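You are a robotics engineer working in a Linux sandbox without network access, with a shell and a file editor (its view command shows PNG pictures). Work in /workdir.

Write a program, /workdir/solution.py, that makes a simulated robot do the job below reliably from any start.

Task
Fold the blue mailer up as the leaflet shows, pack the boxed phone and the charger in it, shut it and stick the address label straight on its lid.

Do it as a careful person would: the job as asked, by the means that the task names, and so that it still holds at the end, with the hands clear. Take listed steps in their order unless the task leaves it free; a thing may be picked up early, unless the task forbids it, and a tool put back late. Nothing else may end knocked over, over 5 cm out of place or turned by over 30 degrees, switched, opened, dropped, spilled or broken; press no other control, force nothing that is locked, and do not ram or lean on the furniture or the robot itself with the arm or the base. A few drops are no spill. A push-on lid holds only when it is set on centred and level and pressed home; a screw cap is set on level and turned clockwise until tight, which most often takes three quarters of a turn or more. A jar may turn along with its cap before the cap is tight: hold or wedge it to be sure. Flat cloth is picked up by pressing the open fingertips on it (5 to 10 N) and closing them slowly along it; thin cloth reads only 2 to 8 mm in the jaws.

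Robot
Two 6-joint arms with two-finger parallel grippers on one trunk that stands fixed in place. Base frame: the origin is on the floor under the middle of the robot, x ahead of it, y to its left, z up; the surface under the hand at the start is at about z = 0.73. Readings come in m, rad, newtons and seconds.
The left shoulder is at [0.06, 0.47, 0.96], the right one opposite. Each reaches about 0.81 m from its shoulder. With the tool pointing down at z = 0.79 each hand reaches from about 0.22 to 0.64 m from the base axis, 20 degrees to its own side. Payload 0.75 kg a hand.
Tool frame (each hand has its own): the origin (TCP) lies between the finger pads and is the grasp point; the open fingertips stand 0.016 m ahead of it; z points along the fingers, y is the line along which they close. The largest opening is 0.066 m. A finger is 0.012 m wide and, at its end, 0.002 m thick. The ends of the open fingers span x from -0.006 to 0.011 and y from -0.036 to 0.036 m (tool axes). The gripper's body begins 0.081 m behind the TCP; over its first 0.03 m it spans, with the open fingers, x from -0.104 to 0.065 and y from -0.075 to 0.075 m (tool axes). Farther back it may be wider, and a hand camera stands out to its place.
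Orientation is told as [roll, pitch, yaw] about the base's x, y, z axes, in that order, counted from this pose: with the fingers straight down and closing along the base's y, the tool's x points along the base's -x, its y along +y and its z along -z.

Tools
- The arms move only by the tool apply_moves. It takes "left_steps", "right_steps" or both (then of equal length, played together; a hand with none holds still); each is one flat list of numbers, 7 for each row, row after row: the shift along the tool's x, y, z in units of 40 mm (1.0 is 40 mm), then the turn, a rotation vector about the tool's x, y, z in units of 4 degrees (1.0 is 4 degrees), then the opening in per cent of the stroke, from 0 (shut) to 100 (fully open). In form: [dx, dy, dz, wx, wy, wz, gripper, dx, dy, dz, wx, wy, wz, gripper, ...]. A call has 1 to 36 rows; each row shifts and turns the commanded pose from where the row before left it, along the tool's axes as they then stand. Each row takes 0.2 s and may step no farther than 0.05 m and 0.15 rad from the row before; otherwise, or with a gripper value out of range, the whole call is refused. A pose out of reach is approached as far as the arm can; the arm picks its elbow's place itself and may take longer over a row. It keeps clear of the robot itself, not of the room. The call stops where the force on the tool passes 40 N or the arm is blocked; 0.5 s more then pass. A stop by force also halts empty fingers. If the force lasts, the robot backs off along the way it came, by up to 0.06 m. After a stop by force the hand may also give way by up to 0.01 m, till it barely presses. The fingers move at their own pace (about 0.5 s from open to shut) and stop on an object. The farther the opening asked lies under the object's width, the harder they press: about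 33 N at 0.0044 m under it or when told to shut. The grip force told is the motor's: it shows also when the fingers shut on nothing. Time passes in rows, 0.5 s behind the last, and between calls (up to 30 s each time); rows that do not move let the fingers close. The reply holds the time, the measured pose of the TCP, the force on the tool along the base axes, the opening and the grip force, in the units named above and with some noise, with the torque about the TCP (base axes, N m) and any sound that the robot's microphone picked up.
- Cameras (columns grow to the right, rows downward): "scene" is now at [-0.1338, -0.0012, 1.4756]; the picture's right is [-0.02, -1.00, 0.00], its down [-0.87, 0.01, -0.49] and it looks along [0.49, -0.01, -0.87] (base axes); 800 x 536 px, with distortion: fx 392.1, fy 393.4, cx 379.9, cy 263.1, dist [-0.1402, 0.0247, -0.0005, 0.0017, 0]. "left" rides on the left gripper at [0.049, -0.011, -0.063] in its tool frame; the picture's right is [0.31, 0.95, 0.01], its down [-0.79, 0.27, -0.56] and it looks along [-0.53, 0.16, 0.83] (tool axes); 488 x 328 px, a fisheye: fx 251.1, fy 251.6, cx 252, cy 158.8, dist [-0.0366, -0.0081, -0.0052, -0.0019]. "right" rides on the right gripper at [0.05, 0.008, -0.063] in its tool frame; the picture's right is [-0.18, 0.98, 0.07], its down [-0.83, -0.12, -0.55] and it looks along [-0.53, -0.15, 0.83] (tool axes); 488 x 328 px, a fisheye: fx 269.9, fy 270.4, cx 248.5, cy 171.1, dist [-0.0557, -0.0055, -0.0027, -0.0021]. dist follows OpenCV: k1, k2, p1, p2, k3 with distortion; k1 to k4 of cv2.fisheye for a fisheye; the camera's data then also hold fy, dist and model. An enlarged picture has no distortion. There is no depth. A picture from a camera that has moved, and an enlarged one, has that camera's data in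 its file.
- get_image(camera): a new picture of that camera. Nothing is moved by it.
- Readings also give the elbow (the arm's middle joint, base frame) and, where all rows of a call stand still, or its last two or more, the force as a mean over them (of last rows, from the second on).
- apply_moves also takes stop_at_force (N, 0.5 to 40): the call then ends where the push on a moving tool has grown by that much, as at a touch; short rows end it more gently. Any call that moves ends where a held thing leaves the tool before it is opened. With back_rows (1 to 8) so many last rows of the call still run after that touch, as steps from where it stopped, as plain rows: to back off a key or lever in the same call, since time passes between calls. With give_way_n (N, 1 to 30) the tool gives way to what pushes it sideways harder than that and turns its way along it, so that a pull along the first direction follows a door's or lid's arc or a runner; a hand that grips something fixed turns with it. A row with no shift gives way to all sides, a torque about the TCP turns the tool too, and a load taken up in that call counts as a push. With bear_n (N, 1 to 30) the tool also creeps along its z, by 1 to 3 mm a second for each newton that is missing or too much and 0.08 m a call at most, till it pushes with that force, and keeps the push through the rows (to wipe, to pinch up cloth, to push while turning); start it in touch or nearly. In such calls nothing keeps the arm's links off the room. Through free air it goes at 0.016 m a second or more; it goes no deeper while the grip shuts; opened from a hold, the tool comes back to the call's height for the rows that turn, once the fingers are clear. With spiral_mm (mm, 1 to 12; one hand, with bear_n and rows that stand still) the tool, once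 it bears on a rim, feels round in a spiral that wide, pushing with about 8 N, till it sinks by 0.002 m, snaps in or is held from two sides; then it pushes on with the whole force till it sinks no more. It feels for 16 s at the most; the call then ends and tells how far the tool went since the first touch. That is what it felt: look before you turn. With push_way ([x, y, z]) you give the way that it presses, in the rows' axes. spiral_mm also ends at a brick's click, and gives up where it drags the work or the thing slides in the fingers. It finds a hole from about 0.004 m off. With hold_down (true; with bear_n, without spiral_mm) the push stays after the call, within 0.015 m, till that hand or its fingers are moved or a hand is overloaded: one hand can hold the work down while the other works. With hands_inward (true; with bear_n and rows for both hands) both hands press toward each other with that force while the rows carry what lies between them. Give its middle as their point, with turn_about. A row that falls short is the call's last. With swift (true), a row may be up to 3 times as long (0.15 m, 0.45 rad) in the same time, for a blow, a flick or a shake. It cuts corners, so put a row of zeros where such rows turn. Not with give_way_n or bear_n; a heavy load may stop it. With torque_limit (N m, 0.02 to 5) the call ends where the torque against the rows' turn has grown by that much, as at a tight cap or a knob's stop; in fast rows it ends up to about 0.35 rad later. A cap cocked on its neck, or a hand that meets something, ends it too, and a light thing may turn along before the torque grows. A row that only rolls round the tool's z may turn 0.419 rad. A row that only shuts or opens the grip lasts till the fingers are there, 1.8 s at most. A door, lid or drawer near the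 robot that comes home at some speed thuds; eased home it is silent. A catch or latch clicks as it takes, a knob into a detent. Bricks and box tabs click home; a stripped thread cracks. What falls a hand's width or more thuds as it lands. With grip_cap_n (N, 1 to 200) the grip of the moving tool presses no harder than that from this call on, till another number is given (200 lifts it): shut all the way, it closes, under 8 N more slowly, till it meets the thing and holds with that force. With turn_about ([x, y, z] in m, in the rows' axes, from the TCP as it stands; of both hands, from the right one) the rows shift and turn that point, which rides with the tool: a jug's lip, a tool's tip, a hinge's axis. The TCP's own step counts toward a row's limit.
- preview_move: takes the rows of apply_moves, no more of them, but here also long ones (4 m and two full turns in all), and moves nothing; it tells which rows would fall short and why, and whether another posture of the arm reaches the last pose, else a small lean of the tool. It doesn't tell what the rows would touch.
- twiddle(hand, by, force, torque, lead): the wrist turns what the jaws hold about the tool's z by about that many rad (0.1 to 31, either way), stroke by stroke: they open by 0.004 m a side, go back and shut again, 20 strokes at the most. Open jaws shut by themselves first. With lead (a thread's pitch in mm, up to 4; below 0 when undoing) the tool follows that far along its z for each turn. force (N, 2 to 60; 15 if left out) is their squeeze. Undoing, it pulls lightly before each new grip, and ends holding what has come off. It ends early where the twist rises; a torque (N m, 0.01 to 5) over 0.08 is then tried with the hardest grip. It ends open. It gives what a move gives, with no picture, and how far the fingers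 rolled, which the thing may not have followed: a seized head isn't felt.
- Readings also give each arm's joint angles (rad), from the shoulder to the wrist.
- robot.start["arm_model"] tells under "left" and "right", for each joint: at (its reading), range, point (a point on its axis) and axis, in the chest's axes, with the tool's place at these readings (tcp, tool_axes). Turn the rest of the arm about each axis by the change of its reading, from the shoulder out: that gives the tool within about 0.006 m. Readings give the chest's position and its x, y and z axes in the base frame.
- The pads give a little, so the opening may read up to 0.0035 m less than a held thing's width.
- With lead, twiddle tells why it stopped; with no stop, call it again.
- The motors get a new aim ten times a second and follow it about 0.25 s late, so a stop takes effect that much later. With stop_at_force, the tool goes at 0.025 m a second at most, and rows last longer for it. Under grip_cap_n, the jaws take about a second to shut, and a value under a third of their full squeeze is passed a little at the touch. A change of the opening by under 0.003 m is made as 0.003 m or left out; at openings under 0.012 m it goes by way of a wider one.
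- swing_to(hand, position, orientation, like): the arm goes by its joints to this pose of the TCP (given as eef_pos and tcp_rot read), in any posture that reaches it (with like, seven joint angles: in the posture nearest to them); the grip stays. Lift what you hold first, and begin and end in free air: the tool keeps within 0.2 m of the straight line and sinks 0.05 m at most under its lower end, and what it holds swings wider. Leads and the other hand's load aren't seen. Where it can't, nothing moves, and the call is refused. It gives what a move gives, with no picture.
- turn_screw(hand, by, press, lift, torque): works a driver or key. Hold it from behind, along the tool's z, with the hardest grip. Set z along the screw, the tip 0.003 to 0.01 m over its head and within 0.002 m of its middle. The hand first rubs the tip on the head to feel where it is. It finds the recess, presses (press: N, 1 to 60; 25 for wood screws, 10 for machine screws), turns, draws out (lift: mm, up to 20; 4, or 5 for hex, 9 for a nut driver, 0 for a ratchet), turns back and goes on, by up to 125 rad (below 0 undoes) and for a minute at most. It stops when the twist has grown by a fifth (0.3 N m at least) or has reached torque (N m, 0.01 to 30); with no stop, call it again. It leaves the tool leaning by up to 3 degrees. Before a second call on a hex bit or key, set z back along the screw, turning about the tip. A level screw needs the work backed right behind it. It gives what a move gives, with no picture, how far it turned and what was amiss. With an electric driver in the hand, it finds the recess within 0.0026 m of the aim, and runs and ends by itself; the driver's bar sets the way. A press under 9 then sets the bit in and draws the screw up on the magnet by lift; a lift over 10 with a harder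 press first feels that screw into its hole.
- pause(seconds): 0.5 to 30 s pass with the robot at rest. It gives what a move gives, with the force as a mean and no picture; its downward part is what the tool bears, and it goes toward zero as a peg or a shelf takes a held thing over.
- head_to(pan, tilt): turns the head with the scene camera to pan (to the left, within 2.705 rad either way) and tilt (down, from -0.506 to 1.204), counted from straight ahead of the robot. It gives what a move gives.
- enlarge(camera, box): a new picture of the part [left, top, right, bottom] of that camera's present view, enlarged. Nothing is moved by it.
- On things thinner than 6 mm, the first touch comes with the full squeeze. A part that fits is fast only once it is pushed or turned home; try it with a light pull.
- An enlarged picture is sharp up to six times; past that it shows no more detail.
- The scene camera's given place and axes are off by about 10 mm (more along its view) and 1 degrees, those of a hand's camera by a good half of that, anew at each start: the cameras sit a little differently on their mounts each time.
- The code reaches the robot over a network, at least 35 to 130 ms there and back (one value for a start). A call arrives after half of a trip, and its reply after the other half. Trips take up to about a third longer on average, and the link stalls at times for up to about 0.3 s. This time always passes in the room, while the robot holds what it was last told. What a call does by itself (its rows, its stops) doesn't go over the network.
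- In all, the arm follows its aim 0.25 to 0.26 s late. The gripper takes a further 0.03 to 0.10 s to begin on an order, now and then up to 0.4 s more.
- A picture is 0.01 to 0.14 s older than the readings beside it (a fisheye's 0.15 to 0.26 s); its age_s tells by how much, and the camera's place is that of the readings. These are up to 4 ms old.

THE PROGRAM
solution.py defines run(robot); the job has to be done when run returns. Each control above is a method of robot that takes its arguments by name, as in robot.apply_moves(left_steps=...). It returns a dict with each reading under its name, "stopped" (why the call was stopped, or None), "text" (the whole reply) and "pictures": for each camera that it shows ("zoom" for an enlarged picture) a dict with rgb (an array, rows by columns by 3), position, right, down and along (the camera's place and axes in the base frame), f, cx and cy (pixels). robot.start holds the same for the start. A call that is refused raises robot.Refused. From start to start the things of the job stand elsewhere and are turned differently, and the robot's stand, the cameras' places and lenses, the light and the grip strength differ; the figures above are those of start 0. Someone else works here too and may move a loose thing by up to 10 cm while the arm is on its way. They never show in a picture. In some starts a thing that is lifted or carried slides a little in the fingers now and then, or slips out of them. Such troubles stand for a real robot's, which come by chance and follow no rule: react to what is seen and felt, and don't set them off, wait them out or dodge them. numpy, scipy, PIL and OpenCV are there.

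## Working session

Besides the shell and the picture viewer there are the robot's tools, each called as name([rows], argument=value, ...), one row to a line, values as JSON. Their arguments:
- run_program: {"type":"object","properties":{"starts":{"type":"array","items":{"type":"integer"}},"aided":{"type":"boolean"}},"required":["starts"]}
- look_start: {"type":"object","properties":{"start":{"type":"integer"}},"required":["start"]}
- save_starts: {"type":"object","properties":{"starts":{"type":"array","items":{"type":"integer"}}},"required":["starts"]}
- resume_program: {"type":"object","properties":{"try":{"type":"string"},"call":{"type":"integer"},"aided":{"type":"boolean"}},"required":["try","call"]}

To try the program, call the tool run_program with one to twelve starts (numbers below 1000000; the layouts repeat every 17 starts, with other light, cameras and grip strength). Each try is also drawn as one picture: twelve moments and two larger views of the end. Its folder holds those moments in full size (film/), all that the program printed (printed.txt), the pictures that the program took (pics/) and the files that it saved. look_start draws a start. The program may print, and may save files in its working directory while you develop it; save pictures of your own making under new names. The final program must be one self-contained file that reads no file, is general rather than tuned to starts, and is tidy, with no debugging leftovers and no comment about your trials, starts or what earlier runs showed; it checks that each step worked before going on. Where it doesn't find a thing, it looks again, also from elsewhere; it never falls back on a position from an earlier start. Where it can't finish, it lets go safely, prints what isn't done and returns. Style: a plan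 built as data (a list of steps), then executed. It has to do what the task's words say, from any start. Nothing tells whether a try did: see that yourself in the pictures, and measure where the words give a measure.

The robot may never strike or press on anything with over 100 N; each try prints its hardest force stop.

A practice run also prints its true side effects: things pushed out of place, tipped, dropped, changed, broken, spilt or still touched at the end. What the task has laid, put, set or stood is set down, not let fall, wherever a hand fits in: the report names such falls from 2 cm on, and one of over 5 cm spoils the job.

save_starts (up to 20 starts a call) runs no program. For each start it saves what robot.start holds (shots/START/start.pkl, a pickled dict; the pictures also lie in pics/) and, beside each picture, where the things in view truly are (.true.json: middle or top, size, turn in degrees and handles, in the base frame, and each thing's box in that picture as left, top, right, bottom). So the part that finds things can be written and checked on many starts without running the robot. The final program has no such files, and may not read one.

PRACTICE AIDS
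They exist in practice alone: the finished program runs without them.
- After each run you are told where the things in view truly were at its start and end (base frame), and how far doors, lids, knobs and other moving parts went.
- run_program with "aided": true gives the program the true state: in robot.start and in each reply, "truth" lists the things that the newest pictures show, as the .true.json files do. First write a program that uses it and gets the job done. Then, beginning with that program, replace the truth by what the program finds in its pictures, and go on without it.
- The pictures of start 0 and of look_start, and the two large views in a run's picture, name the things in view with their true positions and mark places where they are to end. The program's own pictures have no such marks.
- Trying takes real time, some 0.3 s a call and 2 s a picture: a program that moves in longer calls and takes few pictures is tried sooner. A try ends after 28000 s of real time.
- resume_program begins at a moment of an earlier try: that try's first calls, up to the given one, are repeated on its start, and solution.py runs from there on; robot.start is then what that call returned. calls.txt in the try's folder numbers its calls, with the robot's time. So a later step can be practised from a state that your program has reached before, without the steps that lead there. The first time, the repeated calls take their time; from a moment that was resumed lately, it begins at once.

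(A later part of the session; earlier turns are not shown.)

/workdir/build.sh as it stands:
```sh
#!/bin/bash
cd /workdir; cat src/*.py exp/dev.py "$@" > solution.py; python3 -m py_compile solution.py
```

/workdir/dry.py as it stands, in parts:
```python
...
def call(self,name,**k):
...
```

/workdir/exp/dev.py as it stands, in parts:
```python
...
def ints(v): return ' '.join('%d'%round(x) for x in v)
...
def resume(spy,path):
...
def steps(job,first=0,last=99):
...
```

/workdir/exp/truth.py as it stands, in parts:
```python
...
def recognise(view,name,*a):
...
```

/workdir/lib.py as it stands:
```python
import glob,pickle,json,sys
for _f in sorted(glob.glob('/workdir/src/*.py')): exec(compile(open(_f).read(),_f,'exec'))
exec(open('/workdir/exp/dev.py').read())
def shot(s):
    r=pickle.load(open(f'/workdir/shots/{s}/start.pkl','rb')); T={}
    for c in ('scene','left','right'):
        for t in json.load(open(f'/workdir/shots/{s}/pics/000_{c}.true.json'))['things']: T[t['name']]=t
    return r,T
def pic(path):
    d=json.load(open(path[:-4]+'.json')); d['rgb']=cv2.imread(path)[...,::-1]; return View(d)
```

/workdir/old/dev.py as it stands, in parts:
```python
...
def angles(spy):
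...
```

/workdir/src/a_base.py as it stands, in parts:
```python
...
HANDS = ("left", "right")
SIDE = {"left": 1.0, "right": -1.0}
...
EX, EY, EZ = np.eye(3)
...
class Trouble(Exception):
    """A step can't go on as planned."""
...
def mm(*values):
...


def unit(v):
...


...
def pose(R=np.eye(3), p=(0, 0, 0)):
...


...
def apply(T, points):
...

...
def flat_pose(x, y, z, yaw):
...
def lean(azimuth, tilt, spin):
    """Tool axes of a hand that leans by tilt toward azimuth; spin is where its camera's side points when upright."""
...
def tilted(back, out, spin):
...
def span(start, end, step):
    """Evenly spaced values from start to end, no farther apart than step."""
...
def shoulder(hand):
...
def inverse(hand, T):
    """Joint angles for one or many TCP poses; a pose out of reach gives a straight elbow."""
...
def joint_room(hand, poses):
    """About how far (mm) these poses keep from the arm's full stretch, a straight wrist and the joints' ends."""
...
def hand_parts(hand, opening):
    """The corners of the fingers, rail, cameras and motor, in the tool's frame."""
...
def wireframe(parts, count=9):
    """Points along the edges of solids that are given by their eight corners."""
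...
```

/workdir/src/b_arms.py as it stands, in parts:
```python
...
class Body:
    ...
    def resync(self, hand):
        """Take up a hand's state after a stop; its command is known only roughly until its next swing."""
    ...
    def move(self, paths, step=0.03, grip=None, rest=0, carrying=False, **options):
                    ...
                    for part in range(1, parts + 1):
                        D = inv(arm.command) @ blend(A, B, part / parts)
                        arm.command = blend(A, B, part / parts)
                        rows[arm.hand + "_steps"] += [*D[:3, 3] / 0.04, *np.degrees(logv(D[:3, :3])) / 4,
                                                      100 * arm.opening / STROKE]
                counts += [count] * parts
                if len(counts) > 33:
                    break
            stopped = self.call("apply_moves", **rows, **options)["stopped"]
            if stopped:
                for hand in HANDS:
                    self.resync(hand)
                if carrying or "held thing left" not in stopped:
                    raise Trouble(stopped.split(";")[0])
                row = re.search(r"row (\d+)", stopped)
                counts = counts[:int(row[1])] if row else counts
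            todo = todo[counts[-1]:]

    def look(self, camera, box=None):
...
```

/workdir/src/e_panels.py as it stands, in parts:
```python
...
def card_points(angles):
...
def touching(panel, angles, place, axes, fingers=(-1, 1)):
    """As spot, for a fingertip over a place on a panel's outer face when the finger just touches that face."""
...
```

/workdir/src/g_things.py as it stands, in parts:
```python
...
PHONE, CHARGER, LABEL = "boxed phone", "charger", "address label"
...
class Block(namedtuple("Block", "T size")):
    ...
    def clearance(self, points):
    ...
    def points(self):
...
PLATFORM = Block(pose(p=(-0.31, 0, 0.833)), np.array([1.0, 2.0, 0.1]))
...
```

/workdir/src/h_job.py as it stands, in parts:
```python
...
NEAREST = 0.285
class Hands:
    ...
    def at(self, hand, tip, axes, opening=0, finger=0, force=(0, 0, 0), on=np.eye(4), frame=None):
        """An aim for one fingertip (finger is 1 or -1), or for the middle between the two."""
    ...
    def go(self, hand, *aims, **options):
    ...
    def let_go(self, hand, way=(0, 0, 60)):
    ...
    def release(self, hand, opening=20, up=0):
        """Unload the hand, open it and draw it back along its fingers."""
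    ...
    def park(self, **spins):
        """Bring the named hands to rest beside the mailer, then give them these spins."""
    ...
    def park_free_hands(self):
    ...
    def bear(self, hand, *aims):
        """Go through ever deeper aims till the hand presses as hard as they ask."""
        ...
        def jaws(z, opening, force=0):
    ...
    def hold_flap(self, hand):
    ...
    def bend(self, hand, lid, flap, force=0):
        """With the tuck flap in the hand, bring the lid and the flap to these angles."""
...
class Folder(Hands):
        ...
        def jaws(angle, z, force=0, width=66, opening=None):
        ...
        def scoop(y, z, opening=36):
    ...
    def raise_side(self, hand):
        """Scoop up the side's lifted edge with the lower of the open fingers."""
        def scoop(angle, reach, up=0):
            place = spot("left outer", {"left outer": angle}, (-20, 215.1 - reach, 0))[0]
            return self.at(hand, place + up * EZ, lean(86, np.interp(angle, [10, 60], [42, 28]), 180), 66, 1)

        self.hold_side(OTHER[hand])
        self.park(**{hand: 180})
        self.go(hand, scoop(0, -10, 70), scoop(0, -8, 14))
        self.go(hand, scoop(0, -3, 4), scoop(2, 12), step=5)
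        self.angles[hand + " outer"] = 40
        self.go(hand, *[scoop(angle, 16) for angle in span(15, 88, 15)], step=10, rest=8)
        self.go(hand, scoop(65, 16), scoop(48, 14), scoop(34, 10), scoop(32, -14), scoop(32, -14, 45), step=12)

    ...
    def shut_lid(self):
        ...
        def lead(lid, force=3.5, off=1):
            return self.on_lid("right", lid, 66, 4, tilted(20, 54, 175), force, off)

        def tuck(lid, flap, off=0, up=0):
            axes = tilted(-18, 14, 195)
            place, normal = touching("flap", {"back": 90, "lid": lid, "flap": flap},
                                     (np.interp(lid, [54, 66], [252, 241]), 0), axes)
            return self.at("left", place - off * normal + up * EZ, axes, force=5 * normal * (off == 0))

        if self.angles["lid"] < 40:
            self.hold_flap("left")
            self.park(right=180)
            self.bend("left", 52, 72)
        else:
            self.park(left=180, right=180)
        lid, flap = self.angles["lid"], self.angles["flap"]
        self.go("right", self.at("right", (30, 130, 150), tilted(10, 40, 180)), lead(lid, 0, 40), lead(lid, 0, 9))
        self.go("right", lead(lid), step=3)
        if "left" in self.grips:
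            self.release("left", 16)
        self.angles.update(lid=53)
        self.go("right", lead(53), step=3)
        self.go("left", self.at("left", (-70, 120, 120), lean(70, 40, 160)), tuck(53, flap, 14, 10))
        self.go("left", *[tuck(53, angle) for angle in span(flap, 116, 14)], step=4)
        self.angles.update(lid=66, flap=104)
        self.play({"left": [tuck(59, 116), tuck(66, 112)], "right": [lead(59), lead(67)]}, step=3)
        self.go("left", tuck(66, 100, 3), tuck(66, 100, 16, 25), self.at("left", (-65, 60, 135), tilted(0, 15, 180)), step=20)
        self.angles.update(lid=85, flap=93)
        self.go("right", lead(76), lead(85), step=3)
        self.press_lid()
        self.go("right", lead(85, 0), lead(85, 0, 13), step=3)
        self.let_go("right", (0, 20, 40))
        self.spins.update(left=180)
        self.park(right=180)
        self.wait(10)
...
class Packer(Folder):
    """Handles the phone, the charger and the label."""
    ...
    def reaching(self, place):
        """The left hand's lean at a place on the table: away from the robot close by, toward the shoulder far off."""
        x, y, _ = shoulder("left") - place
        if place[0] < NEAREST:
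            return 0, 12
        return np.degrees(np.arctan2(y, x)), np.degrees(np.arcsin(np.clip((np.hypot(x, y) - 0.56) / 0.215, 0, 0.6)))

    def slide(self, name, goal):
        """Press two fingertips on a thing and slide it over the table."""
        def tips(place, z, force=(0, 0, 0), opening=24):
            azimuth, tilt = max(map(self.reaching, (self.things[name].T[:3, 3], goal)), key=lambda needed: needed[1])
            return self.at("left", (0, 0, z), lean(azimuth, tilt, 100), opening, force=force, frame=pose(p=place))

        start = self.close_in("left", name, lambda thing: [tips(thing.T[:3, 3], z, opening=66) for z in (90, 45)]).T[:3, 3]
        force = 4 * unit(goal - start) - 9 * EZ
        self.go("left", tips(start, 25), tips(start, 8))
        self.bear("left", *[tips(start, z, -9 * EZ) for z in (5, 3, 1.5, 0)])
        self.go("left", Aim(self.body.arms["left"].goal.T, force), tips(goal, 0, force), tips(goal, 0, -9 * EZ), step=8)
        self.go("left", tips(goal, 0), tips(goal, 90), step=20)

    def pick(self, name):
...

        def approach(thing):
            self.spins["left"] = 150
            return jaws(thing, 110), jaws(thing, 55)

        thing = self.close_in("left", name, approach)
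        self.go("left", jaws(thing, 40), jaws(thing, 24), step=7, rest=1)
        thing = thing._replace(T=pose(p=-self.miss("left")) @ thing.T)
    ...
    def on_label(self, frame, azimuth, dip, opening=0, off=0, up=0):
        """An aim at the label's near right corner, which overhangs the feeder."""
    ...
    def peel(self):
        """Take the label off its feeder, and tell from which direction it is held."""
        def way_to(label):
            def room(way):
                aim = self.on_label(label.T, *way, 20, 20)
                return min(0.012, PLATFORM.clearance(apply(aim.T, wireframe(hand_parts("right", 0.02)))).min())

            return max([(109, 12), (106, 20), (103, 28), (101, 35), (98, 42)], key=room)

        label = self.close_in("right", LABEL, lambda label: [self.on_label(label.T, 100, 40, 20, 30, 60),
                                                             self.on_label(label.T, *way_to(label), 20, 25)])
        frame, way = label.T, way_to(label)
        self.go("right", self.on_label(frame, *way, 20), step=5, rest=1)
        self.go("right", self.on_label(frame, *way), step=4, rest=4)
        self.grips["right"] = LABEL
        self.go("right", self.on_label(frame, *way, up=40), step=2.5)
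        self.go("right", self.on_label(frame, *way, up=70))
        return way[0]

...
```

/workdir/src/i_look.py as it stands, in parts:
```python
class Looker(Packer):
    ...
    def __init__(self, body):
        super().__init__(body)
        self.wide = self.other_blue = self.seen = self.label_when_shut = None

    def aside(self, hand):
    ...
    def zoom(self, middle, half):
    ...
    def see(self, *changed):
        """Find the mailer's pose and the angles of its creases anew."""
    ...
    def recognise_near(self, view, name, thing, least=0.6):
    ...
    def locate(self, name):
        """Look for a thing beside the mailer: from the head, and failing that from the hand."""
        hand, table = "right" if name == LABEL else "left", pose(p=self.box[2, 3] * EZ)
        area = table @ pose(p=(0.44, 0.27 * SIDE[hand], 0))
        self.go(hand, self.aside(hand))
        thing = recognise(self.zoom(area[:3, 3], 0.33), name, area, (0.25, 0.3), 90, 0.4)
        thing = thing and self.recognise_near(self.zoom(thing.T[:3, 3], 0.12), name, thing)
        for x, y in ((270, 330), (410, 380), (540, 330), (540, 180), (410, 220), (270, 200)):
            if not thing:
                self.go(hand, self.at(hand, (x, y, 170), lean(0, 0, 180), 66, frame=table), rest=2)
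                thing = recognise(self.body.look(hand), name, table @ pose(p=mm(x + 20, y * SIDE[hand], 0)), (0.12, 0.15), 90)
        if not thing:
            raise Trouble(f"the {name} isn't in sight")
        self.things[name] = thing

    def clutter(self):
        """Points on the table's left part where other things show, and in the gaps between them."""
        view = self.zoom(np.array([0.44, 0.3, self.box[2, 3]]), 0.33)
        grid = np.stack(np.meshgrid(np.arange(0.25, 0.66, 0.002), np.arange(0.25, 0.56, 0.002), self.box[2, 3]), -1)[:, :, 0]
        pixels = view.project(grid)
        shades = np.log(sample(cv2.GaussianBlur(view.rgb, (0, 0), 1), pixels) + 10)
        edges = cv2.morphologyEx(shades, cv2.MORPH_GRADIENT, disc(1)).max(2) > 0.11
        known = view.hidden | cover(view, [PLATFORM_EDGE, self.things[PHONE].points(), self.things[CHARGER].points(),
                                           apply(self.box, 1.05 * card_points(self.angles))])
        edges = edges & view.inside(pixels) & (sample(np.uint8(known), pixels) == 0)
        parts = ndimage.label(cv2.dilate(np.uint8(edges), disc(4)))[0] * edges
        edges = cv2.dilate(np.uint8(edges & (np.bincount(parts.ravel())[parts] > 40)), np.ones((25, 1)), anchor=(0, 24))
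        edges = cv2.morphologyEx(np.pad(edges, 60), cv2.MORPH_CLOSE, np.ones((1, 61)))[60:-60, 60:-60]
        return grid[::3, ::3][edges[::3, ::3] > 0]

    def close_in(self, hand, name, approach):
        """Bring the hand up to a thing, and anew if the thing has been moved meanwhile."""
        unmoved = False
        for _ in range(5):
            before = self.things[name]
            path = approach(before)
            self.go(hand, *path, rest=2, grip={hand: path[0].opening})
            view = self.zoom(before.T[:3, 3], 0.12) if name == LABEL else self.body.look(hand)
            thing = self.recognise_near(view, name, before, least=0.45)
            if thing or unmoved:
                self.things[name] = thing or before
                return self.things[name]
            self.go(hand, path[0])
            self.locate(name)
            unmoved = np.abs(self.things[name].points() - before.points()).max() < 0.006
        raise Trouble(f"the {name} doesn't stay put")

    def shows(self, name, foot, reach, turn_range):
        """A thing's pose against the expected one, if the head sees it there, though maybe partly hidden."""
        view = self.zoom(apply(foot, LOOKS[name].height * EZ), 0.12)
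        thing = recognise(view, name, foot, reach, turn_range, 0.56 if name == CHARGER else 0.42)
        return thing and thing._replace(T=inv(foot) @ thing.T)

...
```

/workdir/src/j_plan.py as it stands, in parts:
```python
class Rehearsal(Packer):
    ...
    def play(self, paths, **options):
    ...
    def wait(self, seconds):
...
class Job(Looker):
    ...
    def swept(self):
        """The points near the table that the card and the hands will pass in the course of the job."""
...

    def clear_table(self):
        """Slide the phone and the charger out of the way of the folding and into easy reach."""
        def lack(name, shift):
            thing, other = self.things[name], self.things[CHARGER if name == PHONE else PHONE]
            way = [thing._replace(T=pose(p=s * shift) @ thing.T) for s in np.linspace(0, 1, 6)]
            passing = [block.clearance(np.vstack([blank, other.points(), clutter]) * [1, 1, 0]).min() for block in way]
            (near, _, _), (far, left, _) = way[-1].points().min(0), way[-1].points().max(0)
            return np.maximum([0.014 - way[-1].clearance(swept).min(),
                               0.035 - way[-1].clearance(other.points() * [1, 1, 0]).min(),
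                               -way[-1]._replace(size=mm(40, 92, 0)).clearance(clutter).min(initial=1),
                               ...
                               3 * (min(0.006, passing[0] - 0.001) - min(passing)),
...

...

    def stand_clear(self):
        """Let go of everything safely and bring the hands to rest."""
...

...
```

```bash
cd /workdir && ./ed <<'EOF'
sub('h','self.go(hand, scoop(0, -3, 4), scoop(2, 12), step=5)','self.go(hand, scoop(0, -3, 7), scoop(4, 12), step=5)')
sub('b','''            stopped = self.call("apply_moves", **rows, **options)["stopped"]
''','''            reply = self.call("apply_moves", **rows, **options)
            stopped = reply["stopped"] or "a hand fell short of its aim" * ("out of reach" in reply["text"])
''')
sub('h','''        if place[0] < NEAREST:
            return 0, 12
''','''        if place[0] < NEAREST:
            return 0, np.interp(place[0], [0.16, 0.2, 0.25, NEAREST], [55, 40, 18, 10])
''')
sub('h','''        """Press two fingertips on a thing and slide it over the table."""
        def tips(place, z, force=(0, 0, 0), opening=24):
            azimuth, tilt = max(map(self.reaching, (self.things[name].T[:3, 3], goal)), key=lambda needed: needed[1])
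            return self.at("left", (0, 0, z), lean(azimuth, tilt, 100), opening, force=force, frame=pose(p=place))

        start = self.close_in("left", name, lambda thing: [tips(thing.T[:3, 3], z, opening=66) for z in (90, 45)]).T[:3, 3]
''','''        """Press the fingertips on a thing and slide it over the table."""
        def tips(place, z, force=(0, 0, 0)):
            opening = 66 if z > 30 else 24 if tilt < 15 else 0
            return self.at("left", z * axes[:, 2] / axes[2, 2], axes, opening, force=force, frame=pose(p=place))

        start = self.things[name].T[:3, 3]
        azimuth, tilt = max(map(self.reaching, (start, goal)), key=lambda needed: needed[1])
        axes = lean(azimuth, tilt, 100)
        start = self.close_in("left", name, tips(start, 110), tips(start, 45)).T[:3, 3]
''')
sub('h','''        self.go("left", tips(goal, 0), tips(goal, 90), step=20)''','''        self.go("left", tips(goal, 0), tips(goal, 30), tips(goal, 90), step=20)''')
sub('h','''        def approach(thing):
            self.spins["left"] = 150
            return jaws(thing, 110), jaws(thing, 55)

        thing = self.close_in("left", name, approach)
''','''        self.arrange([name], apply(self.box, 1.3 * card_points(self.angles)))
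        self.spins["left"], thing = 150, self.things[name]
        thing = self.close_in("left", name, jaws(thing, 110), jaws(thing, 55))
''')
sub('h','''        label = self.close_in("right", LABEL, lambda label: [self.on_label(label.T, 100, 40, 20, 30, 60),
                                                             self.on_label(label.T, *way_to(label), 20, 25)])
''','''        label = self.things[LABEL]
        label = self.close_in("right", LABEL, self.on_label(label.T, 100, 40, 20, 30, 60),
                              self.on_label(label.T, *way_to(label), 20, 25))
''')
s=open('/workdir/src/i_look.py').read()
a=s.index('    def close_in('); b=s.index('    def shows(')
s=s[:a]+'''    def close_in(self, hand, name, far, near):
        """Bring the hand up to a thing and find it anew, as someone may have moved it meanwhile."""
        before = self.things[name]
        self.go(hand, far, near, rest=2, grip={hand: far.opening})
        view = self.zoom(before.T[:3, 3], 0.12) if name == LABEL else self.body.look(hand)
        thing = self.recognise_near(view, name, before, least=0.45)
        if thing:
            self.things[name] = thing
        else:
            self.go(hand, far)
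            self.locate(name)
            if np.abs(self.things[name].points() - before.points()).max() > 0.006:
                raise Trouble(f"the {name} has been moved")
            self.go(hand, far, near)
        return self.things[name]

'''+s[b:]
open('/workdir/src/i_look.py','w').write(s)
sub('i','''        for x, y in ((270, 330), (410, 380), (540, 330), (540, 180), (410, 220), (270, 200)):
            if not thing:
                self.go(hand, self.at(hand, (x, y, 170), lean(0, 0, 180), 66, frame=table), rest=2)
                thing = recognise(self.body.look(hand), name, table @ pose(p=mm(x + 20, y * SIDE[hand], 0)), (0.12, 0.15), 90)
''','''        for x, y in product((300, 470), range(130, 531, 80)):
            if not thing:
                self.go(hand, self.at(hand, (x, y, 190), lean(0, 0, 90), 66, frame=table), rest=2)
                area = table @ pose(p=mm(x - 20, (y - 30) * SIDE[hand], 0))
                thing = recognise(self.body.look(hand), name, area, (0.14, 0.08), 90)
''')
sub('i','''    def clutter(self):''','''    def find_clutter(self):''')
sub('i','self.wide = self.other_blue = self.seen = self.label_when_shut = None','self.wide = self.other_blue = self.clutter = self.seen = self.label_when_shut = None')
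s=open('/workdir/src/j_plan.py').read()
a=s.index('    def clear_table('); b=s.index('    def stand_clear(')
s=s[:a]+'''    def arrange(self, names, swept):
        """Slide the phone or the charger into easy reach and away from the points that will be swept."""
        def lack(name, shift):
            thing, other = self.things[name], self.things[CHARGER if name == PHONE else PHONE].points() * level
            way = [thing._replace(T=pose(p=s * shift) @ thing.T) for s in np.linspace(0, 1, 6)]
            passing = [block.clearance(np.vstack([card, other, self.clutter]) * level).min() for block in way]
            (near, _, _), (far, left, _) = way[-1].points().min(0), way[-1].points().max(0)
            return np.maximum([0.014 - way[-1].clearance(swept * level).min(), 0.035 - way[-1].clearance(other).min(),
                               -way[-1]._replace(size=mm(40, 92, 0)).clearance(self.clutter).min(initial=1),
                               np.linalg.norm((way[-1].T[:3, 3] - shoulder("left")) * level) - 0.56,
                               3 * (min(0.006, passing[0] - 0.001) - min(passing)),
                               min(0.22 - near, -shift[0]), NEAREST - way[-1].T[0, 3],
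                               min(far - 0.58, shift[0]), min(left - 0.46, shift[1])], 0).sum()

        card, level = apply(self.box, card_points(self.angles)), EX + EY
        shifts = [mm(x, y, 0) for x in range(-165, 166, 15) for y in range(-75, 256, 15)]
        for name in names:
            now = lack(name, np.zeros(3))
            if now > 0.005:
                shift = min(shifts, key=lambda shift: lack(name, shift) + 0.05 * np.linalg.norm(shift))
                if lack(name, shift) < now - 0.004:
                    self.slide(name, self.things[name].T[:3, 3] + shift + 0.006 * unit(shift))
                    self.locate(name)

    def clear_table(self):
        for name in (LABEL, PHONE, CHARGER):
            self.locate(name)
        self.go("left", self.aside("left"))
        self.clutter = self.find_clutter()
        self.arrange(sorted((PHONE, CHARGER), key=lambda name: -self.things[name].T[1, 3]) * 2, self.swept())
        self.park_free_hands()
        self.see()

'''+s[b:]
open('/workdir/src/j_plan.py','w').write(s)
sub('h','''        if self.angles["lid"] < 40:
            self.hold_flap("left")
            self.park(right=180)
            self.bend("left", 52, 72)
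        else:
            self.park(left=180, right=180)
        lid, flap = self.angles["lid"], self.angles["flap"]
        self.go("right", self.at("right", (30, 130, 150), tilted(10, 40, 180)), lead(lid, 0, 40), lead(lid, 0, 9))
        self.go("right", lead(lid), step=3)
        if "left" in self.grips:
            self.release("left", 16)
        self.angles.update(lid=53)
        self.go("right", lead(53), step=3)
        self.go("left", self.at("left", (-70, 120, 120), lean(70, 40, 160)), tuck(53, flap, 14, 10))
        self.go("left", *[tuck(53, angle) for angle in span(flap, 116, 14)], step=4)
        self.angles.update(lid=66, flap=104)
        self.play({"left": [tuck(59, 116), tuck(66, 112)], "right": [lead(59), lead(67)]}, step=3)
''','''        if self.angles["lid"] > 40:  # This is where lid and flap spring back to when the flap has missed.
            self.angles.update(lid=53, flap=70)
        self.hold_flap("left")
        self.park(right=180)
        self.bend("left", min(self.angles["lid"], 5), 72, 6)
        self.bend("left", 53, 72)
        self.go("right", self.at("right", (30, 130, 150), tilted(10, 40, 180)), lead(50, 0, 40), lead(50, 0, 9))
        self.bend("left", 50, 72)
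        self.go("right", lead(47), step=3)
        self.release("left", 16)
        self.go("left", self.at("left", (-70, 120, 130), lean(70, 40, 160)), tuck(47, 72, 14, 10))
        self.go("left", *[tuck(47, angle) for angle in span(72, 114, 14)], step=4)
        self.angles.update(lid=66, flap=104)
        self.play({"left": [tuck(53, 116), tuck(59, 116), tuck(66, 112)], "right": [lead(52), lead(58), lead(67)]}, step=3)
''')
EOF
grep -n "^STEP 21" runs/076_start{21,2,7,26}/out.txt runs/074_start9/out.txt; cat dry.py | head -60
```

```text
runs/076_start21/out.txt:348:STEP 21 shut the lid call 372 t 1050
runs/076_start2/out.txt:363:STEP 21 shut the lid call 389 t 1081
runs/076_start7/out.txt:361:STEP 21 shut the lid call 385 t 1082
runs/076_start26/out.txt:371:STEP 21 shut the lid call 396 t 1117
runs/074_start9/out.txt:359:STEP 21 shut the lid call 382 t 1031
"""offline kinematic dry run of the whole plan on a saved start: python3 dry.py START [v]"""
exec(open('/workdir/lib.py').read()); exec(open('/workdir/exp/truth.py').read())
import itertools, functools
from scipy.spatial import ConvexHull
def dense(P):
    H=ConvexHull(P); E={tuple(sorted(e)) for s in H.simplices for e in itertools.combinations(s,2)}
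    return np.vstack([P]+[P[a]+(P[b]-P[a])*np.linspace(0,1,2+int(np.linalg.norm(P[b]-P[a])/0.006))[1:-1,None] for a,b in E]),np.unique(np.round(H.equations,6),axis=0),P.mean(0),np.linalg.norm(P-P.mean(0),axis=1).max()
@functools.lru_cache(None)
def parts(o,h): return dict(zip('f1 f2 root1 root2 rail cam d405 motor'.split(),map(dense,hand_parts(h,o/1000))))
PAN={n:dense(slab(n,{}).reshape(-1,3)) for n in PANELS}
def gap(A,TA,B,TB):
    X=inv(TB)@TA
    if np.linalg.norm(apply(X,A[2])-B[2])>A[3]+B[3]+.012: return 99
    a=(apply(X,A[0])@B[1][:,:3].T+B[1][:,3]).max(1).min(); b=(apply(inv(X),B[0])@A[1][:,:3].T+A[1][:,3]).max(1).min()
    return min(a,b)*1000
def clear(job,st,h):
    out={}
    def put(k,g,what):
        if k not in out or g<out[k][0]: out[k]=(g,what)
    T,o=st[h]; o2=OTHER[h]; PP={m:job.box@panel_pose(m,job.angles) for m in PAN} if V else {}
    for n,P in parts(round(o*1000),h).items():
        W=apply(T,P[0]); put('plat',1000*PLATFORM.clearance(W).min(),h[0]+n)
        for k,b in job.things.items(): put(k,1000*(feeder_of(b) if k==LABEL else b).clearance(W).min(),h[0]+n)
        if not V: continue
        if n[0]!='f': put('table',(W[:,2].min()-job.box[2,3])*1000,h[0]+n)
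        for m,Q in parts(round(st[o2][1]*1000),o2).items(): put('hands',gap(P,T,Q,st[o2][0]),h[0]+n+'/'+m)
        for m,Q in PAN.items():
            if n[0]=='f' and m=='floor': continue
            put('fing' if n[0]=='f' else 'body',gap(P,T,Q,PP[m]),h[0]+n+'/'+m)
    return out
class Dry:
    Refused=KeyError
    def __init__(s,k): s.n=0; s.start,s.truth=shot(k); s.fresh={}
ROWS=[]; _cf=Arm.command_for
def cf(self,goal):
    r=_cf(self,goal); ROWS.append((self.hand,self.q.copy(),{h:(a.goal.T,a.opening if goal.opening is None or a is not self else goal.opening) for h,a in job.body.arms.items() if a.goal})); return r
Arm.command_for=cf
def call(self,name,**k):
    self.robot.n+=1; r=dict(self.reply); r['stopped']=None
    r['t']+=k.get('seconds',0)+0.7+0.2*len(k.get('left_steps',k.get('right_steps',[])))/7
    for h,a in self.arms.items():
        if a.q is None: continue
        T=forward(h,a.q)[0]; r[h+'_eef_pos']=T[:3,3]; r[h+'_tcp_rot']=Rotation.from_matrix(T[:3,:3]@DOWN).as_euler('xyz'); r[h+'_joint angles']=np.insert(a.q,2,0); r[h+'_grip_width']=max(a.opening,0.002)
    self.reply=r; return r
Body.call=call; _mv=Body.move
def mv(self,paths,*a,**k):
    ROWS.clear(); r=_mv(self,paths,*a,**k); best={}
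    for h,q,st in ROWS[::-3]:
        for key,v in clear(job,st,h).items():
            if key not in best or v[0]<best[key][0]: best[key]=v
    Q=np.array([q for _,q,_ in ROWS]); f=sys._getframe(1)
    while f.f_code.co_name in('go','play','mv2'): f=f.f_back
    w=' '.join('%s %.0f(%s)'%(k,*v) for k,v in best.items() if v[0]<(3 if k=='fing' else 8 if V else 4) and not(f.f_code.co_name in('pick','slide','peel') and k in job.things) and not (k=='fing' and globals()['STEP']<0.016))
    if Q[:,4].min()<0.28: w+=' q5 %.2f'%Q[:,4].min()
    if Q[:,2].min()<0.5: w+=' q3 %.2f'%Q[:,2].min()
    if abs(Q[:,3::2]).max()>2.95: w+=' q46 %.2f'%abs(Q[:,3::2]).max()
    if Q[:,4].max()>2.05: w+=' q5 %.2f'%Q[:,4].max()
    key=(f.f_code.co_name,re.sub(r'[-0-9.]+(?=[( ]|$)','',w))
    if w and (V or key not in SEEN): SEEN.add(key); print('  %s<%s:%d %s'%(f.f_code.co_name,f.f_back.f_code.co_name,f.f_lineno,'+'.join(h[0] for h in paths)),w)
def mv2(self,paths,step,**k): globals()['STEP']=step; mv(self,paths,step,**k)
```

```bash
cd /workdir && ./ed <<'EOF'
sub('h','''lead(50, 0, 40), lead(50, 0, 9))
        self.bend("left", 50, 72)
''','''lead(47, 0, 40), lead(47, 0, 9))
''')
EOF
sed -n 60,100p dry.py
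```

```text
def mv2(self,paths,step,**k): globals()['STEP']=step; mv(self,paths,step,**k)
Body.move=mv2
DONE=set(); SEEN=set(); import warnings; warnings.simplefilter('ignore')
Job.see=lambda *a:None; Job.close_in=lambda s,h,n,ap:(s.go(h,*ap(s.things[n])),s.things[n])[1]; Job.clutter=lambda s:CLUT(s); Job.gripped=Rehearsal.gripped; Job.straightened=lambda s,f,a:(DONE.add(LABEL),f)[1]; Job.locate=lambda *a:None
Job.slipped=lambda s,l:0; Job.pick=lambda s,n:(Packer.pick(s,n),DONE.add(n),s.things.pop(n))[0]; Job.shows=lambda s,n,*a:n in DONE and Block(np.eye(4),0)
_sl=Job.slide
def sl(s,n,g): print(' slide',n,ints(s.things[n].T[:2,3]*1000),'->',ints(g[:2]*1000)); _sl(s,n,g); s.things[n].T[:3,3]=g
Job.slide=sl; _wp=Job.work_pose
def wp(s,r,b,*a):
    g=_wp(s,r,b,*a)
    if sys._getframe(1).f_code.co_name=='make_room' and g is not b: print(' pose',CUR[:22],ints([*g[:2,3]*1000,np.degrees(yaw_of(g))]),'|',' '.join('%s%.0f'%(n,m) for n,m in zip('back label feed plat Lq2: Lq3: Lq5: Lq6: Rq2: Rq3: Rq5: Rq6:'.split(),r.margins(g,[BACKDROP,s.things[LABEL],feeder_of(s.things[LABEL])])) if m<14))
    return g
Job.work_pose=wp
V='v' in sys.argv; IMS=[]
def CLUT(s):
    r=s.body.robot.start; v=View(r['pictures']['scene']); v.rgb=cv2.resize(v.rgb,None,fx=2.5,fy=2.5,interpolation=cv2.INTER_CUBIC); v.f*=2.5; v.c=(v.c+.5)*2.5-.5; v.size=np.array(v.rgb.shape[1::-1])
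    v.camera='scene'; v.told=v.T; e=match_blank(v,s.box)
    if e: v.T=v.T@twist(least_squares(lambda x:np.r_[edge_errors(v,inv(s.box)@v.T@twist(x),e),x/0.003],np.zeros(6),x_scale=.01).x)
    v.hidden=cover(v,[p for h in HANDS for p in arm_parts(h,read_pose(r,h),.066)]); s.zoom=lambda *a:v; s.v=v
    for n in (PHONE,CHARGER): t=s.things[n]; s.things[n]=_rec(v,n,flat_pose(*t.T[:2,3],s.box[2,3],yaw_of(t.T)),(.04,.04),9,.5) or t
    c=Looker.clutter(s)
    for p in v.project(c): cv2.circle(v.rgb,tuple(np.int32(p)),3,(255,0,0),-1)
    return c
for k in [int(a) for a in sys.argv[1:] if a not in 'vc']:
    robot=Dry(k); job=Job(Body(robot)); DONE.clear(); SEEN.clear(); m=robot.truth['blue mailer']; t0=time.time()
    job.box=flat_pose(*m['centre'][:2],m['foot_top_z'][0],np.radians(m['yaw']+90)); print('START',k,m['centre'],m['yaw']+90)
    for n,d in ((PHONE,dict(centre=[.45,.38],yaw=0,size=[.132,.056,.017])),(CHARGER,dict(centre=[.3,.42],yaw=0,size=[.056,.04,.017]))): robot.truth.setdefault(n,d)
    job.things={n:true_thing(job,n) for n in (PHONE,CHARGER,LABEL)}
    for h in HANDS: job.body.swing(h,job.aside(h).T)
    try:
        job.clear_table()
        for n in (PHONE,CHARGER): [cv2.circle(job.v.rgb,tuple(np.int32(p)),2,(0,200,0),-1) for p in job.v.project(job.things[n].points())]
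        IMS.append(sample(job.v.rgb,job.v.project(np.stack(np.meshgrid(np.arange(.72,.18,-.002),np.arange(.62,0,-.002),job.box[2,3],indexing='ij'),-1)[:,:,0])))
        for s,rest in STEPS*('c' not in sys.argv):
            CUR=s.name
            if V: print(s.name,round(job.body.reply['t']))
            job.carry_out(s,rest)
    except Trouble as e: print("TROUBLE",e,[(f.name,f.lineno) for f in traceback.extract_tb(e.__traceback__)][1:4])
    print(' t',round(job.body.reply['t']),'cpu',round(time.time()-t0))

while len(IMS)%6: IMS.append(IMS[0]*0)
```

```bash
cd /workdir && sed -i 's/Job.close_in=lambda s,h,n,ap:(s.go(h,\*ap(s.things\[n\])),s.things\[n\])\[1\]; Job.clutter=/Job.close_in=lambda s,h,n,*ap:(s.go(h,*ap),s.things[n])[1]; Job.find_clutter=/; s/c=Looker.clutter(s)/c=Looker.find_clutter(s)/; s/,DONE.add(n),s.things.pop(n))\[0\]/,DONE.add(n))[0]/; s/r\[.stopped.\]=None$/r["stopped"]=None; r["text"]=""/' dry.py && time python3 dry.py 0 v | awk '/^pack the boxed/{p=1} p' | cut -c1-200
cat > t7.py <<'EOF'
exec(open('/workdir/lib.py').read())
class B: pass
j=Packer(B()); j.box=flat_pose(.33,0,.73,0)
for y in (.15,.3,.45):
  for x in (.16,.17,.18,.2,.22,.24,.26,.28,.29):
    az,t=j.reaching(np.array([x,y,.747])); axes=lean(az,t,100); o=[]; P=[]
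    for z in (110,80,45,25,8,0):
        op=66 if z>30 else 24 if t<15 else 0
        a=j.at('left',z*axes[:,2]/axes[2,2],axes,op,frame=pose(p=(x,y,.747))); P.append(a.T)
        o.append(1000*PLATFORM.clearance(apply(a.T,wireframe(hand_parts('left',op/1000)))[lambda:0 and 0:] if 0 else (lambda W:W[W[:,2]>.77])(apply(a.T,wireframe(hand_parts('left',op/1000))))).min())
    print(x,y,round(t),ints(o),'|',ints(joint_room('left',P)),inverse('left',np.array(P))[:,4].max().round(2))
for h in HANDS:
  print([int(min(joint_room(h,[j.at(h,(x,y,190),lean(0,0,90),66,frame=pose(p=.73*EZ)).T]))) for x,y in product((300,470),range(130,531,80))])
EOF
python3 t7.py
```

```text
pack the boxed phone 797
pack the charger 834
fold the tuck flap 865
 pose fold the tuck flap 356 51 0 | Rq5:13
  hold_side<move_mailer:116 r fing -5(rf2/right outer)
  hold_flap<fold_flap:168 l fing -4(lf2/flap)
  bend<fold_flap:177 l body -0(lroot1/left wing)
  bend<fold_flap:177 l body 5(lroot1/left wing)
fold the right wing 917
fold the left wing 939
  hold_flap<fold_wing:166 r fing 2(rf2/right wing)
  hold_flap<fold_wing:168 r fing -4(rf1/flap)
shut the lid 970
  hold_flap<shut_lid:166 l fing 2(lf1/left wing)
  hold_flap<shut_lid:168 l fing -4(lf2/flap)
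stick the address label on 1042
  lay_label<carry_out:645 r body 4(rroot2/right top)
  lay_label<carry_out:648 r fing -2(rf2/lid) body 1(rroot2/right outer)
  lay_label<carry_out:650 r body 2(rroot2/right outer)
press the lid home 1114
 t 1135 cpu 52
0.16 0.15 55 107 64 14 4 -11 -14 | 41 44 157 286 1.93
0.17 0.15 51 95 57 14 9 -4 -10 | 51 51 152 288 1.85
0.18 0.15 48 86 53 15 15 4 -1 | 57 57 146 291 1.77
0.2 0.15 40 75 50 21 29 20 16 | 64 65 134 297 1.63
0.22 0.15 31 66 48 27 43 35 30 | 72 73 119 305 1.48
0.24 0.15 22 63 50 36 50 36 30 | 79 79 103 315 1.34
0.26 0.15 16 64 54 42 48 34 27 | 83 83 92 324 1.25
0.28 0.15 11 70 61 53 48 34 33 | 84 84 86 330 1.19
0.29 0.15 0 54 46 41 36 22 22 | 91 94 63 357 1.01
0.16 0.3 55 107 64 14 4 -11 -14 | 69 75 136 248 1.83
0.17 0.3 51 95 57 14 9 -4 -10 | 74 81 131 251 1.75
0.18 0.3 48 86 53 15 15 4 -1 | 79 86 125 254 1.68
0.2 0.3 40 75 50 21 29 20 16 | 88 93 114 259 1.54
0.22 0.3 31 66 48 27 43 35 30 | 98 101 98 265 1.4
0.24 0.3 22 63 50 36 50 36 30 | 107 108 81 274 1.25
0.26 0.3 16 64 54 42 48 34 27 | 111 112 68 281 1.15
0.28 0.3 11 70 61 53 48 34 33 | 112 113 61 287 1.09
0.29 0.3 0 54 46 41 36 22 22 | 121 124 32 314 0.89
0.16 0.45 55 107 64 14 4 -11 -14 | 75 87 122 227 1.8
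0.17 0.45 51 95 57 14 9 -4 -10 | 81 92 118 227 1.72
0.18 0.45 48 86 53 15 15 4 -1 | 86 97 113 228 1.65
0.2 0.45 40 75 50 21 29 20 16 | 97 105 103 228 1.52
0.22 0.45 31 66 48 27 43 35 30 | 108 113 88 229 1.38
0.24 0.45 22 63 50 36 50 36 30 | 118 120 71 231 1.24
0.26 0.45 16 64 54 42 48 34 27 | 123 124 58 232 1.14
0.28 0.45 11 70 61 53 48 34 33 | 125 125 50 233 1.07
0.29 0.45 0 54 46 41 36 22 22 | 135 137 17 238 0.87
[80, 98, 112, 120, 121, 121, 32, 55, 69, 78, 82, 81]
[80, 98, 112, 120, 121, 121, 32, 55, 69, 78, 82, 81][ WARN:0@52.047] global loadsave.cpp:1063 imwrite_ Unsupported depth image for selected encoder is fallbacked to CV_8U.

real	0m52.224s
user	0m52.284s
sys	0m0.148s
```

```bash
cd /workdir && cat > exp/r.py <<'EOF'
SHOW={'shut_lid','hold_flap','bend'}; FOCUS[:]=[0,0,80,170]
def main(robot):
    job=resume(robot,'076_start21/ck_21.pkl'); robot.n=401; job.grips={}; job.body.reply=robot.start; job.spins=dict(left=180,right=180)
    for h in HANDS: job.body.resync(h); job.body.arms[h].opening=0.02
    job.park_free_hands(); job.angles.update(lid=90,flap=90); job.see('lid','flap'); steps(job,21,23)
EOF
./build.sh exp/truth.py exp/r.py; sed -n 395,405p runs/076_start21/calls.txt | cut -c1-120
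```

```text
395 1114.3 s pause
396 1116.1 s apply_moves
397 1117.9 s apply_moves
398 1120.3 s apply_moves
399 1121.1 s swing_to
400 1121.9 s swing_to
401 1121.9 s enlarge
402 1127.7 s apply_moves
403 1128.9 s apply_moves
404 1130.5 s apply_moves
405 1134.3 s apply_moves
```

resume_program(try="076_start21", call=400, aided=true)

```text
start 21: the program ran to its end; ended at 1325 s after 103 calls; force stops 0; side effects: none; picture: runs/077_start21/film.png
truly, at the start (base frame, m): blue mailer middle [0.355, -0.042, 0.727], turned -88.0 degrees; boxed phone middle [0.532, 0.398, 0.734], turned 56.0 degrees; blue mailer inside top [0.359, -0.042, 0.728], turned -88.0 degrees; charger middle [0.443, 0.217, 0.734], turned -104.0 degrees; address label middle [0.49, -0.326, 0.801], turned -93.0 degrees; blue mailer left inner wall middle [0.348, 0.146, 0.727], turned to -0.0 degrees (shut 90.0, open 0.0); blue mailer left wall top middle [0.349, 0.114, 0.727], turned to -0.0 degrees (shut 90.0, open 0.0); blue mailer left back ear middle [0.43, 0.073, 0.727], turned to 0.0 degrees (shut 90.0, open 0.0); blue mailer right outer wall middle [0.36, -0.165, 0.727], turned to -0.0 degrees (shut 90.0, open 0.0); blue mailer right front ear middle [0.28, -0.158, 0.727], turned to -0.0 degrees (shut 90.0, open 0.0); blue mailer front wall middle [0.275, -0.045, 0.727], turned to 0.0 degrees (shut 90.0, open 0.0); blue mailer left lid wing middle [0.512, 0.067, 0.727], turned to 0.0 degrees (shut 90.0, open 0.0); blue mailer right wall top middle [0.361, -0.198, 0.727], turned to -0.0 degrees (shut 90.0, open 0.0); blue mailer left outer wall middle [0.351, 0.081, 0.727], turned to -0.0 degrees (shut 90.0, open 0.0); blue mailer right back ear middle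 [0.439, -0.151, 0.727], turned to 0.0 degrees (shut 90.0, open 0.0); blue mailer back wall middle [0.436, -0.039, 0.727], turned to -0.0 degrees (shut 90.0, open 0.0)
truly, at the end (base frame, m): blue mailer middle [0.402, 0.019, 0.727], turned -86.0 degrees; boxed phone middle [0.393, 0.015, 0.737], turned -88.0 degrees; blue mailer inside top [0.406, 0.02, 0.728], turned -86.0 degrees; charger middle [0.391, 0.005, 0.754], turned -88.0 degrees; address label middle [0.49, -0.326, 0.801], turned -93.0 degrees; blue mailer right lid wing middle [0.408, -0.06, 0.807], turned to 95.1 degrees (shut 90.0, open 0.0); blue mailer right wall top middle [0.408, -0.071, 0.786], turned to 92.2 degrees (shut 90.0, open 0.0); blue mailer left lid wing middle [0.397, 0.101, 0.807], turned to 91.8 degrees (shut 90.0, open 0.0); blue mailer left wall top middle [0.396, 0.109, 0.786], turned to 88.5 degrees (shut 90.0, open 0.0); blue mailer right outer wall middle [0.408, -0.074, 0.757], turned to 89.6 degrees (shut 90.0, open 0.0); blue mailer left outer wall middle [0.396, 0.113, 0.757], turned to 89.5 degrees (shut 90.0, open 0.0); blue mailer right inner wall middle [0.408, -0.067, 0.757], turned to 87.1 degrees (shut 90.0, open 0.0); blue mailer left front ear middle [0.367, 0.107, 0.755], turned to 89.9 degrees (shut 90.0, open 0.0); blue mailer left inner wall middle [0.396, 0.106, 0.758], turned to 90.8 degrees (shut 90.0, open 0.0); blue mailer right back ear middle [0.436, -0.068, 0.755], turned to 89.9 degrees (shut 90.0, open 0.0); blue mailer left back ear middle [0.424, 0.111, 0.755], turned to 89.8 degrees (shut 90.0, open 0.0)
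truly, parts that move: blue mailer left inner wall turns from 90 (shut) to 0 (open) degrees: -0 at the start, -0 to 110.7 on the way, 90.8 at the end; blue mailer left wall top turns from 90 (shut) to 0 (open) degrees: -0 at the start, -0 to 99.3 on the way, 88.5 at the end; blue mailer left back ear turns from 90 (shut) to 0 (open) degrees: 0 at the start, -6.7 to 162.4 on the way, 89.8 at the end; blue mailer right outer wall turns from 90 (shut) to 0 (open) degrees: -0 at the start, -0 to 90.4 on the way, 89.6 at the end; blue mailer right front ear turns from 90 (shut) to 0 (open) degrees: -0 at the start, -16.7 to 161.7 on the way, 89.8 at the end; blue mailer front wall turns from 90 (shut) to 0 (open) degrees: 0 at the start, 0 to 142.3 on the way, 90.6 at the end; blue mailer left lid wing turns from 90 (shut) to 0 (open) degrees: 0 at the start, -16.5 to 158.6 on the way, 91.8 at the end; blue mailer right wall top turns from 90 (shut) to 0 (open) degrees: -0 at the start, -0 to 94.5 on the way, 92.2 at the end
```

```bash
cd /workdir; grep -v "park |$" runs/077_start21/out.txt | cut -c1-190 | head -60; ls runs/077_start21/pics | grep png | tr '\n' ' '
```

```text
#404 SEE t1123 m0.000 box(373 68 y-3.9) err(5 2 0.1) L64/53 T90 |  F91 L53 box(368 66 727 y-4 t0) ph(364 65 737 y-94 t0) ch(359 55 754 y-94 t0)
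STEP 21 shut the lid call 404 t 1124
#407 hold_flap L[-57 59 102] e[-2 2 0] F[-3 1 -3] g18.0 | T58
#409 hold_flap L[-56 58 103] e[-1 1 0] F[-2 1 -1] g2.0 | T69 box(366 67 727 y-4 t0) ph(362 66 737 y-94 t0) ch(357 55 754 y-93 t0)
#411 bend L[5 56 157] e[-6 -1 -10] F[-3 1 0] g2.0 | B80 L33 T54 box(378 64 736 y-4 t10) ph(376 62 746 y-94 t10) ch(373 51 764 y-93 t10)
#413 bend L[-54 57 99] e[1 0 -2] F[-2 1 3] g2.0 | B90 L55 T67 box(374 65 729 y-4 t2) ph(370 64 739 y-94 t2) ch(363 53 756 y-93 t2)
#415 shut_lid R[11 -4 118] e[1 0 5] F[6 6 -3] g0.0 | T68 box(371 65 728 y-4 t1) ph(367 64 738 y-94 t1) ch(361 53 755 y-93 t1)
#417 shut_lid R[-1 -3 104] e[-6 1 -3] F[3 1 3] g0.0 | box(369 65 727 y-3 t0) ph(365 64 737 y-94 t0) ch(359 53 754 y-93 t0)
#418 release L[-54 57 100] e[0 -1 -2] F[-1 1 2] g16.0 |
#419 release L[-63 127 97] e[-2 0 0] F[2 -2 1] g16.0 |
#421 shut_lid L[-67 2 132] e[-1 2 0] F[-3 5 0] g0.0 |
#423 shut_lid L[-36 4 89] e[3 4 0] F[-5 3 2] g0.0 | L62 T80 box(385 63 727 y-6 t0) ph(380 62 737 y-96 t0) ch(375 51 754 y-95 t0)
#425 shut_lid L[-43 3 71] e[4 3 1] F[2 -1 2] g0.0 R[-11 -5 83] e[-3 -1 -5] F[1 0 2] g0.0 | L76 T72 box(388 62 727 y-6 t0) ph(383 61 737 y-96 t0) ch(377 50 754 y-95 t0)
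#427 shut_lid L[-66 59 134] e[-1 -1 -1] F[0 0 -3] g0.0 |
#429 shut_lid R[-14 -3 70] e[0 1 1] F[1 0 7] g0.0 | L85 T59
#430 press_lid L[-28 45 77] e[1 0 0] F[2 -1 2] g0.0 |
#431 press_lid L[-30 46 64] e[-1 1 3] F[-4 0 10] g0.0 | L86 T48
#433 shut_lid R[-13 -5 82] e[0 -1 1] F[2 3 -3] g0.0 |
#434 let_go R[-10 -23 121] e[1 0 1] F[4 5 -3] g0.0 |
#437 leave_lid L[-28 46 71] e[1 1 1] F[-1 1 -2] g0.0 | L83 T58 box(390 62 727 y-6 t0)
#438 let_go L[-27 65 119] e[0 0 -1] F[4 -4 -2] g0.0 | L53
#440 SEE t1193 m0.000 box(395 67 y-6.0) err(5 4 0.1) L56/53 T87 | 
#443 hold_flap L[-55 57 101] e[0 0 -1] F[-2 1 -3] g18.0 |
#445 hold_flap L[-54 57 101] e[1 0 -1] F[-1 1 0] g2.0 | T68
#448 bend L[5 57 157] e[-5 0 -10] F[-3 1 -2] g2.0 | B79 L33 T54 box(397 62 736 y-6 t10) ph(393 60 747 y-96 t10) ch(390 49 765 y-96 t10)
#450 bend L[-54 59 101] e[1 2 -1] F[-2 2 4] g2.0 | B90 L54 T70 box(389 66 727 y-6 t0) ph(383 64 737 y-96 t0) ch(377 53 754 y-95 t0)
#452 shut_lid R[11 -4 114] e[1 0 1] F[6 7 -2] g0.0 |
#454 shut_lid R[0 -4 103] e[-5 0 -5] F[4 1 4] g0.0 |
#455 release L[-54 59 101] e[-1 2 -2] F[-1 2 2] g16.0 | L56
#456 release L[-61 127 97] e[0 0 1] F[2 -1 1] g16.0 |
#458 shut_lid L[-68 1 132] e[-2 1 0] F[-3 3 0] g0.0 |
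#460 shut_lid L[-36 4 88] e[3 4 -1] F[-5 3 2] g0.0 | L64 T79 box(407 61 727 y-8 t0) ph(400 60 737 y-98 t0) ch(394 49 754 y-98 t0)
#462 shut_lid L[-42 3 71] e[5 3 2] F[1 0 2] g0.0 R[-12 -4 84] e[-3 0 -5] F[3 1 3] g0.0 | L76 T72 box(409 61 727 y-9 t0) ph(402 59 737 y-99 t0) ch(396 49 754 y-98 t0)
#464 shut_lid L[-66 60 134] e[-1 0 -1] F[-1 0 -4] g0.0 |
#466 shut_lid R[-14 -4 70] e[0 0 1] F[0 -2 7] g0.0 | L85 T59
#467 press_lid L[-29 47 78] e[-1 2 0] F[0 0 2] g0.0 |
#468 press_lid L[-30 47 65] e[-1 2 3] F[-2 1 13] g0.0 | L86 T46
#470 shut_lid R[-12 -3 82] e[1 1 1] F[4 5 -3] g0.0 |
#471 let_go R[-10 -24 120] e[1 -1 0] F[5 5 -3] g0.0 |
#472 park | T45
#474 leave_lid L[-28 47 71] e[1 2 1] F[0 1 -2] g0.0 | L83 T58
#475 let_go L[-26 66 120] e[1 1 0] F[4 -4 -1] g0.0 | L53
#477 SEE t1266 m0.004 box(415 66 y-8.5) err(5 5 0.2) L56/53 T90 | 
#479 shove L[0 123 28] e[0 1 0] F[-4 1 3] g49.0 R[2 -122 26] e[2 0 -2] F[-3 -4 3] g50.3 |
#480 shove L[-1 99 27] e[-1 0 -1] F[-3 8 1] g49.0 R[2 -97 30] e[2 2 2] F[-1 -8 -1] g50.3 | box(410 63 727 y-9 t0) ph(402 61 737 y-99 t0)
#481 carry L[-31 57 27] e[-2 -1 -1] F[3 3 -4] g49.0 R[2 -136 30] e[1 2 2] F[3 2 -4] g50.3 | L51 box(406 25 727 y0 t0) ph(397 21 737 y-92 t0) ch(394 11 754 y-92 t0)
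#482 shove L[0 139 91] e[0 -1 1] F[4 -3 -4] g49.0 R[1 -140 90] e[1 0 0] F[3 3 -2] g50.3 |
#484 SEE t1283 m0.000 box(411 29 y-0.1) err(6 4 0.2)  | 
#487 hold_flap L[-57 58 101] e[-2 1 -1] F[-2 1 3] g18.0 | L46 box(403 21 727 y3 t0) ph(394 16 737 y-89 t0) ch(392 6 754 y-89 t0)
#489 hold_flap L[-57 57 100] e[-1 0 -3] F[-2 1 2] g0.0 |
shut the lid: the left hand has no hold on the tuck flap
#490 release L[-55 58 101] e[-1 0 -3] F[-1 1 1] g14.0 |
#491 release L[-62 126 97] e[0 0 -1] F[3 -1 1] g14.0 |
#493 SEE t1303 m0.000 box(408 24 y2.6) err(6 3 -0.2) L43/46 T90 | 
#496 hold_flap L[-57 58 101] e[-1 1 -1] F[-2 4 -1] g20.0 | L44 box(402 19 727 y4 t0)
#498 hold_flap L[-56 57 100] e[-1 0 -2] F[-1 2 -1] g0.0 |
shut the lid: the left hand has no hold on the tuck flap
#499 release L[-54 57 102] e[0 -1 -1] F[-1 1 0] g14.0 |
#500 release L[-63 126 97] e[-1 0 -1] F[2 -1 2] g14.0 |
#501 release R[-43 -207 137] e[0 -1 2] F[1 0 -3] g35.7 |
456_zoom.png 459_zoom.png 461_zoom.png 463_zoom.png 465_zoom.png 467_zoom.png 469_zoom.png 473_zoom.png 475_zoom.png 477_zoom.png 479_zoom.png 481_zoom.png 485_zoom.png 493_zoom.png 496_zoom.png 498_zoom.png 501_zoom.png 503_zoom.png 505_zoom.png 507_zoom.png 511_zoom.png 513_zoom.png 515_zoom.png 517_zoom.png 520_zoom.png 524_zoom.png 531_zoom.png 538_zoom.png 541_zoom.png 543_zoom.png 548_zoom.png 551_zoom.png 553_zoom.png 559_zoom.png 
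```

```bash
cd /workdir && ./ed <<'EOF'
sub('h','''        if self.angles["lid"] > 40:  # This is where lid and flap spring back to when the flap has missed.
            self.angles.update(lid=53, flap=70)
        self.hold_flap("left")
        self.park(right=180)
        self.bend("left", min(self.angles["lid"], 5), 72, 6)
''','''        if self.angles["lid"] > 35:
            self.reopen_lid()
        self.hold_flap("left")
        self.park(right=180)
''')
sub('h','''    def shut_lid(self):''','''    def reopen_lid(self):
        """Bend the lid back from where it springs to when its flap has missed."""
        def on_wall(z, force=0):
            return self.at("right", (-32, 89 + 0.5 * (z - 61), z), tilted(-8, 26, 180), force=(0, 0, -force))

        self.angles.update(lid=min(self.angles["lid"], 53), flap=62)
        self.park(right=180)
        self.go("right", on_wall(110), on_wall(68))
        self.bear("right", on_wall(62, 12), on_wall(60, 12))
        self.hold_flap("left")
        self.bend("left", -12, 75)
        self.wait(3)
        self.bend("left", 22, 75)
        self.let_go("right", (0, 40, 40))

    def shut_lid(self):''')
sub('h','''            place, normal = touching("flap", {"back": 90, "lid": lid, "flap": flap},
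                                     (np.interp(lid, [54, 66], [252, 241]), 0), axes)
''','''            x = min(np.interp(flap, [80, 105], [253, 260]), np.interp(lid, [53, 66], [260, 241]))
            place, normal = touching("flap", {"back": 90, "lid": lid, "flap": flap}, (x, 0), axes)
''')
EOF
./build.sh exp/truth.py exp/r.py
```

```text
(no output)
```

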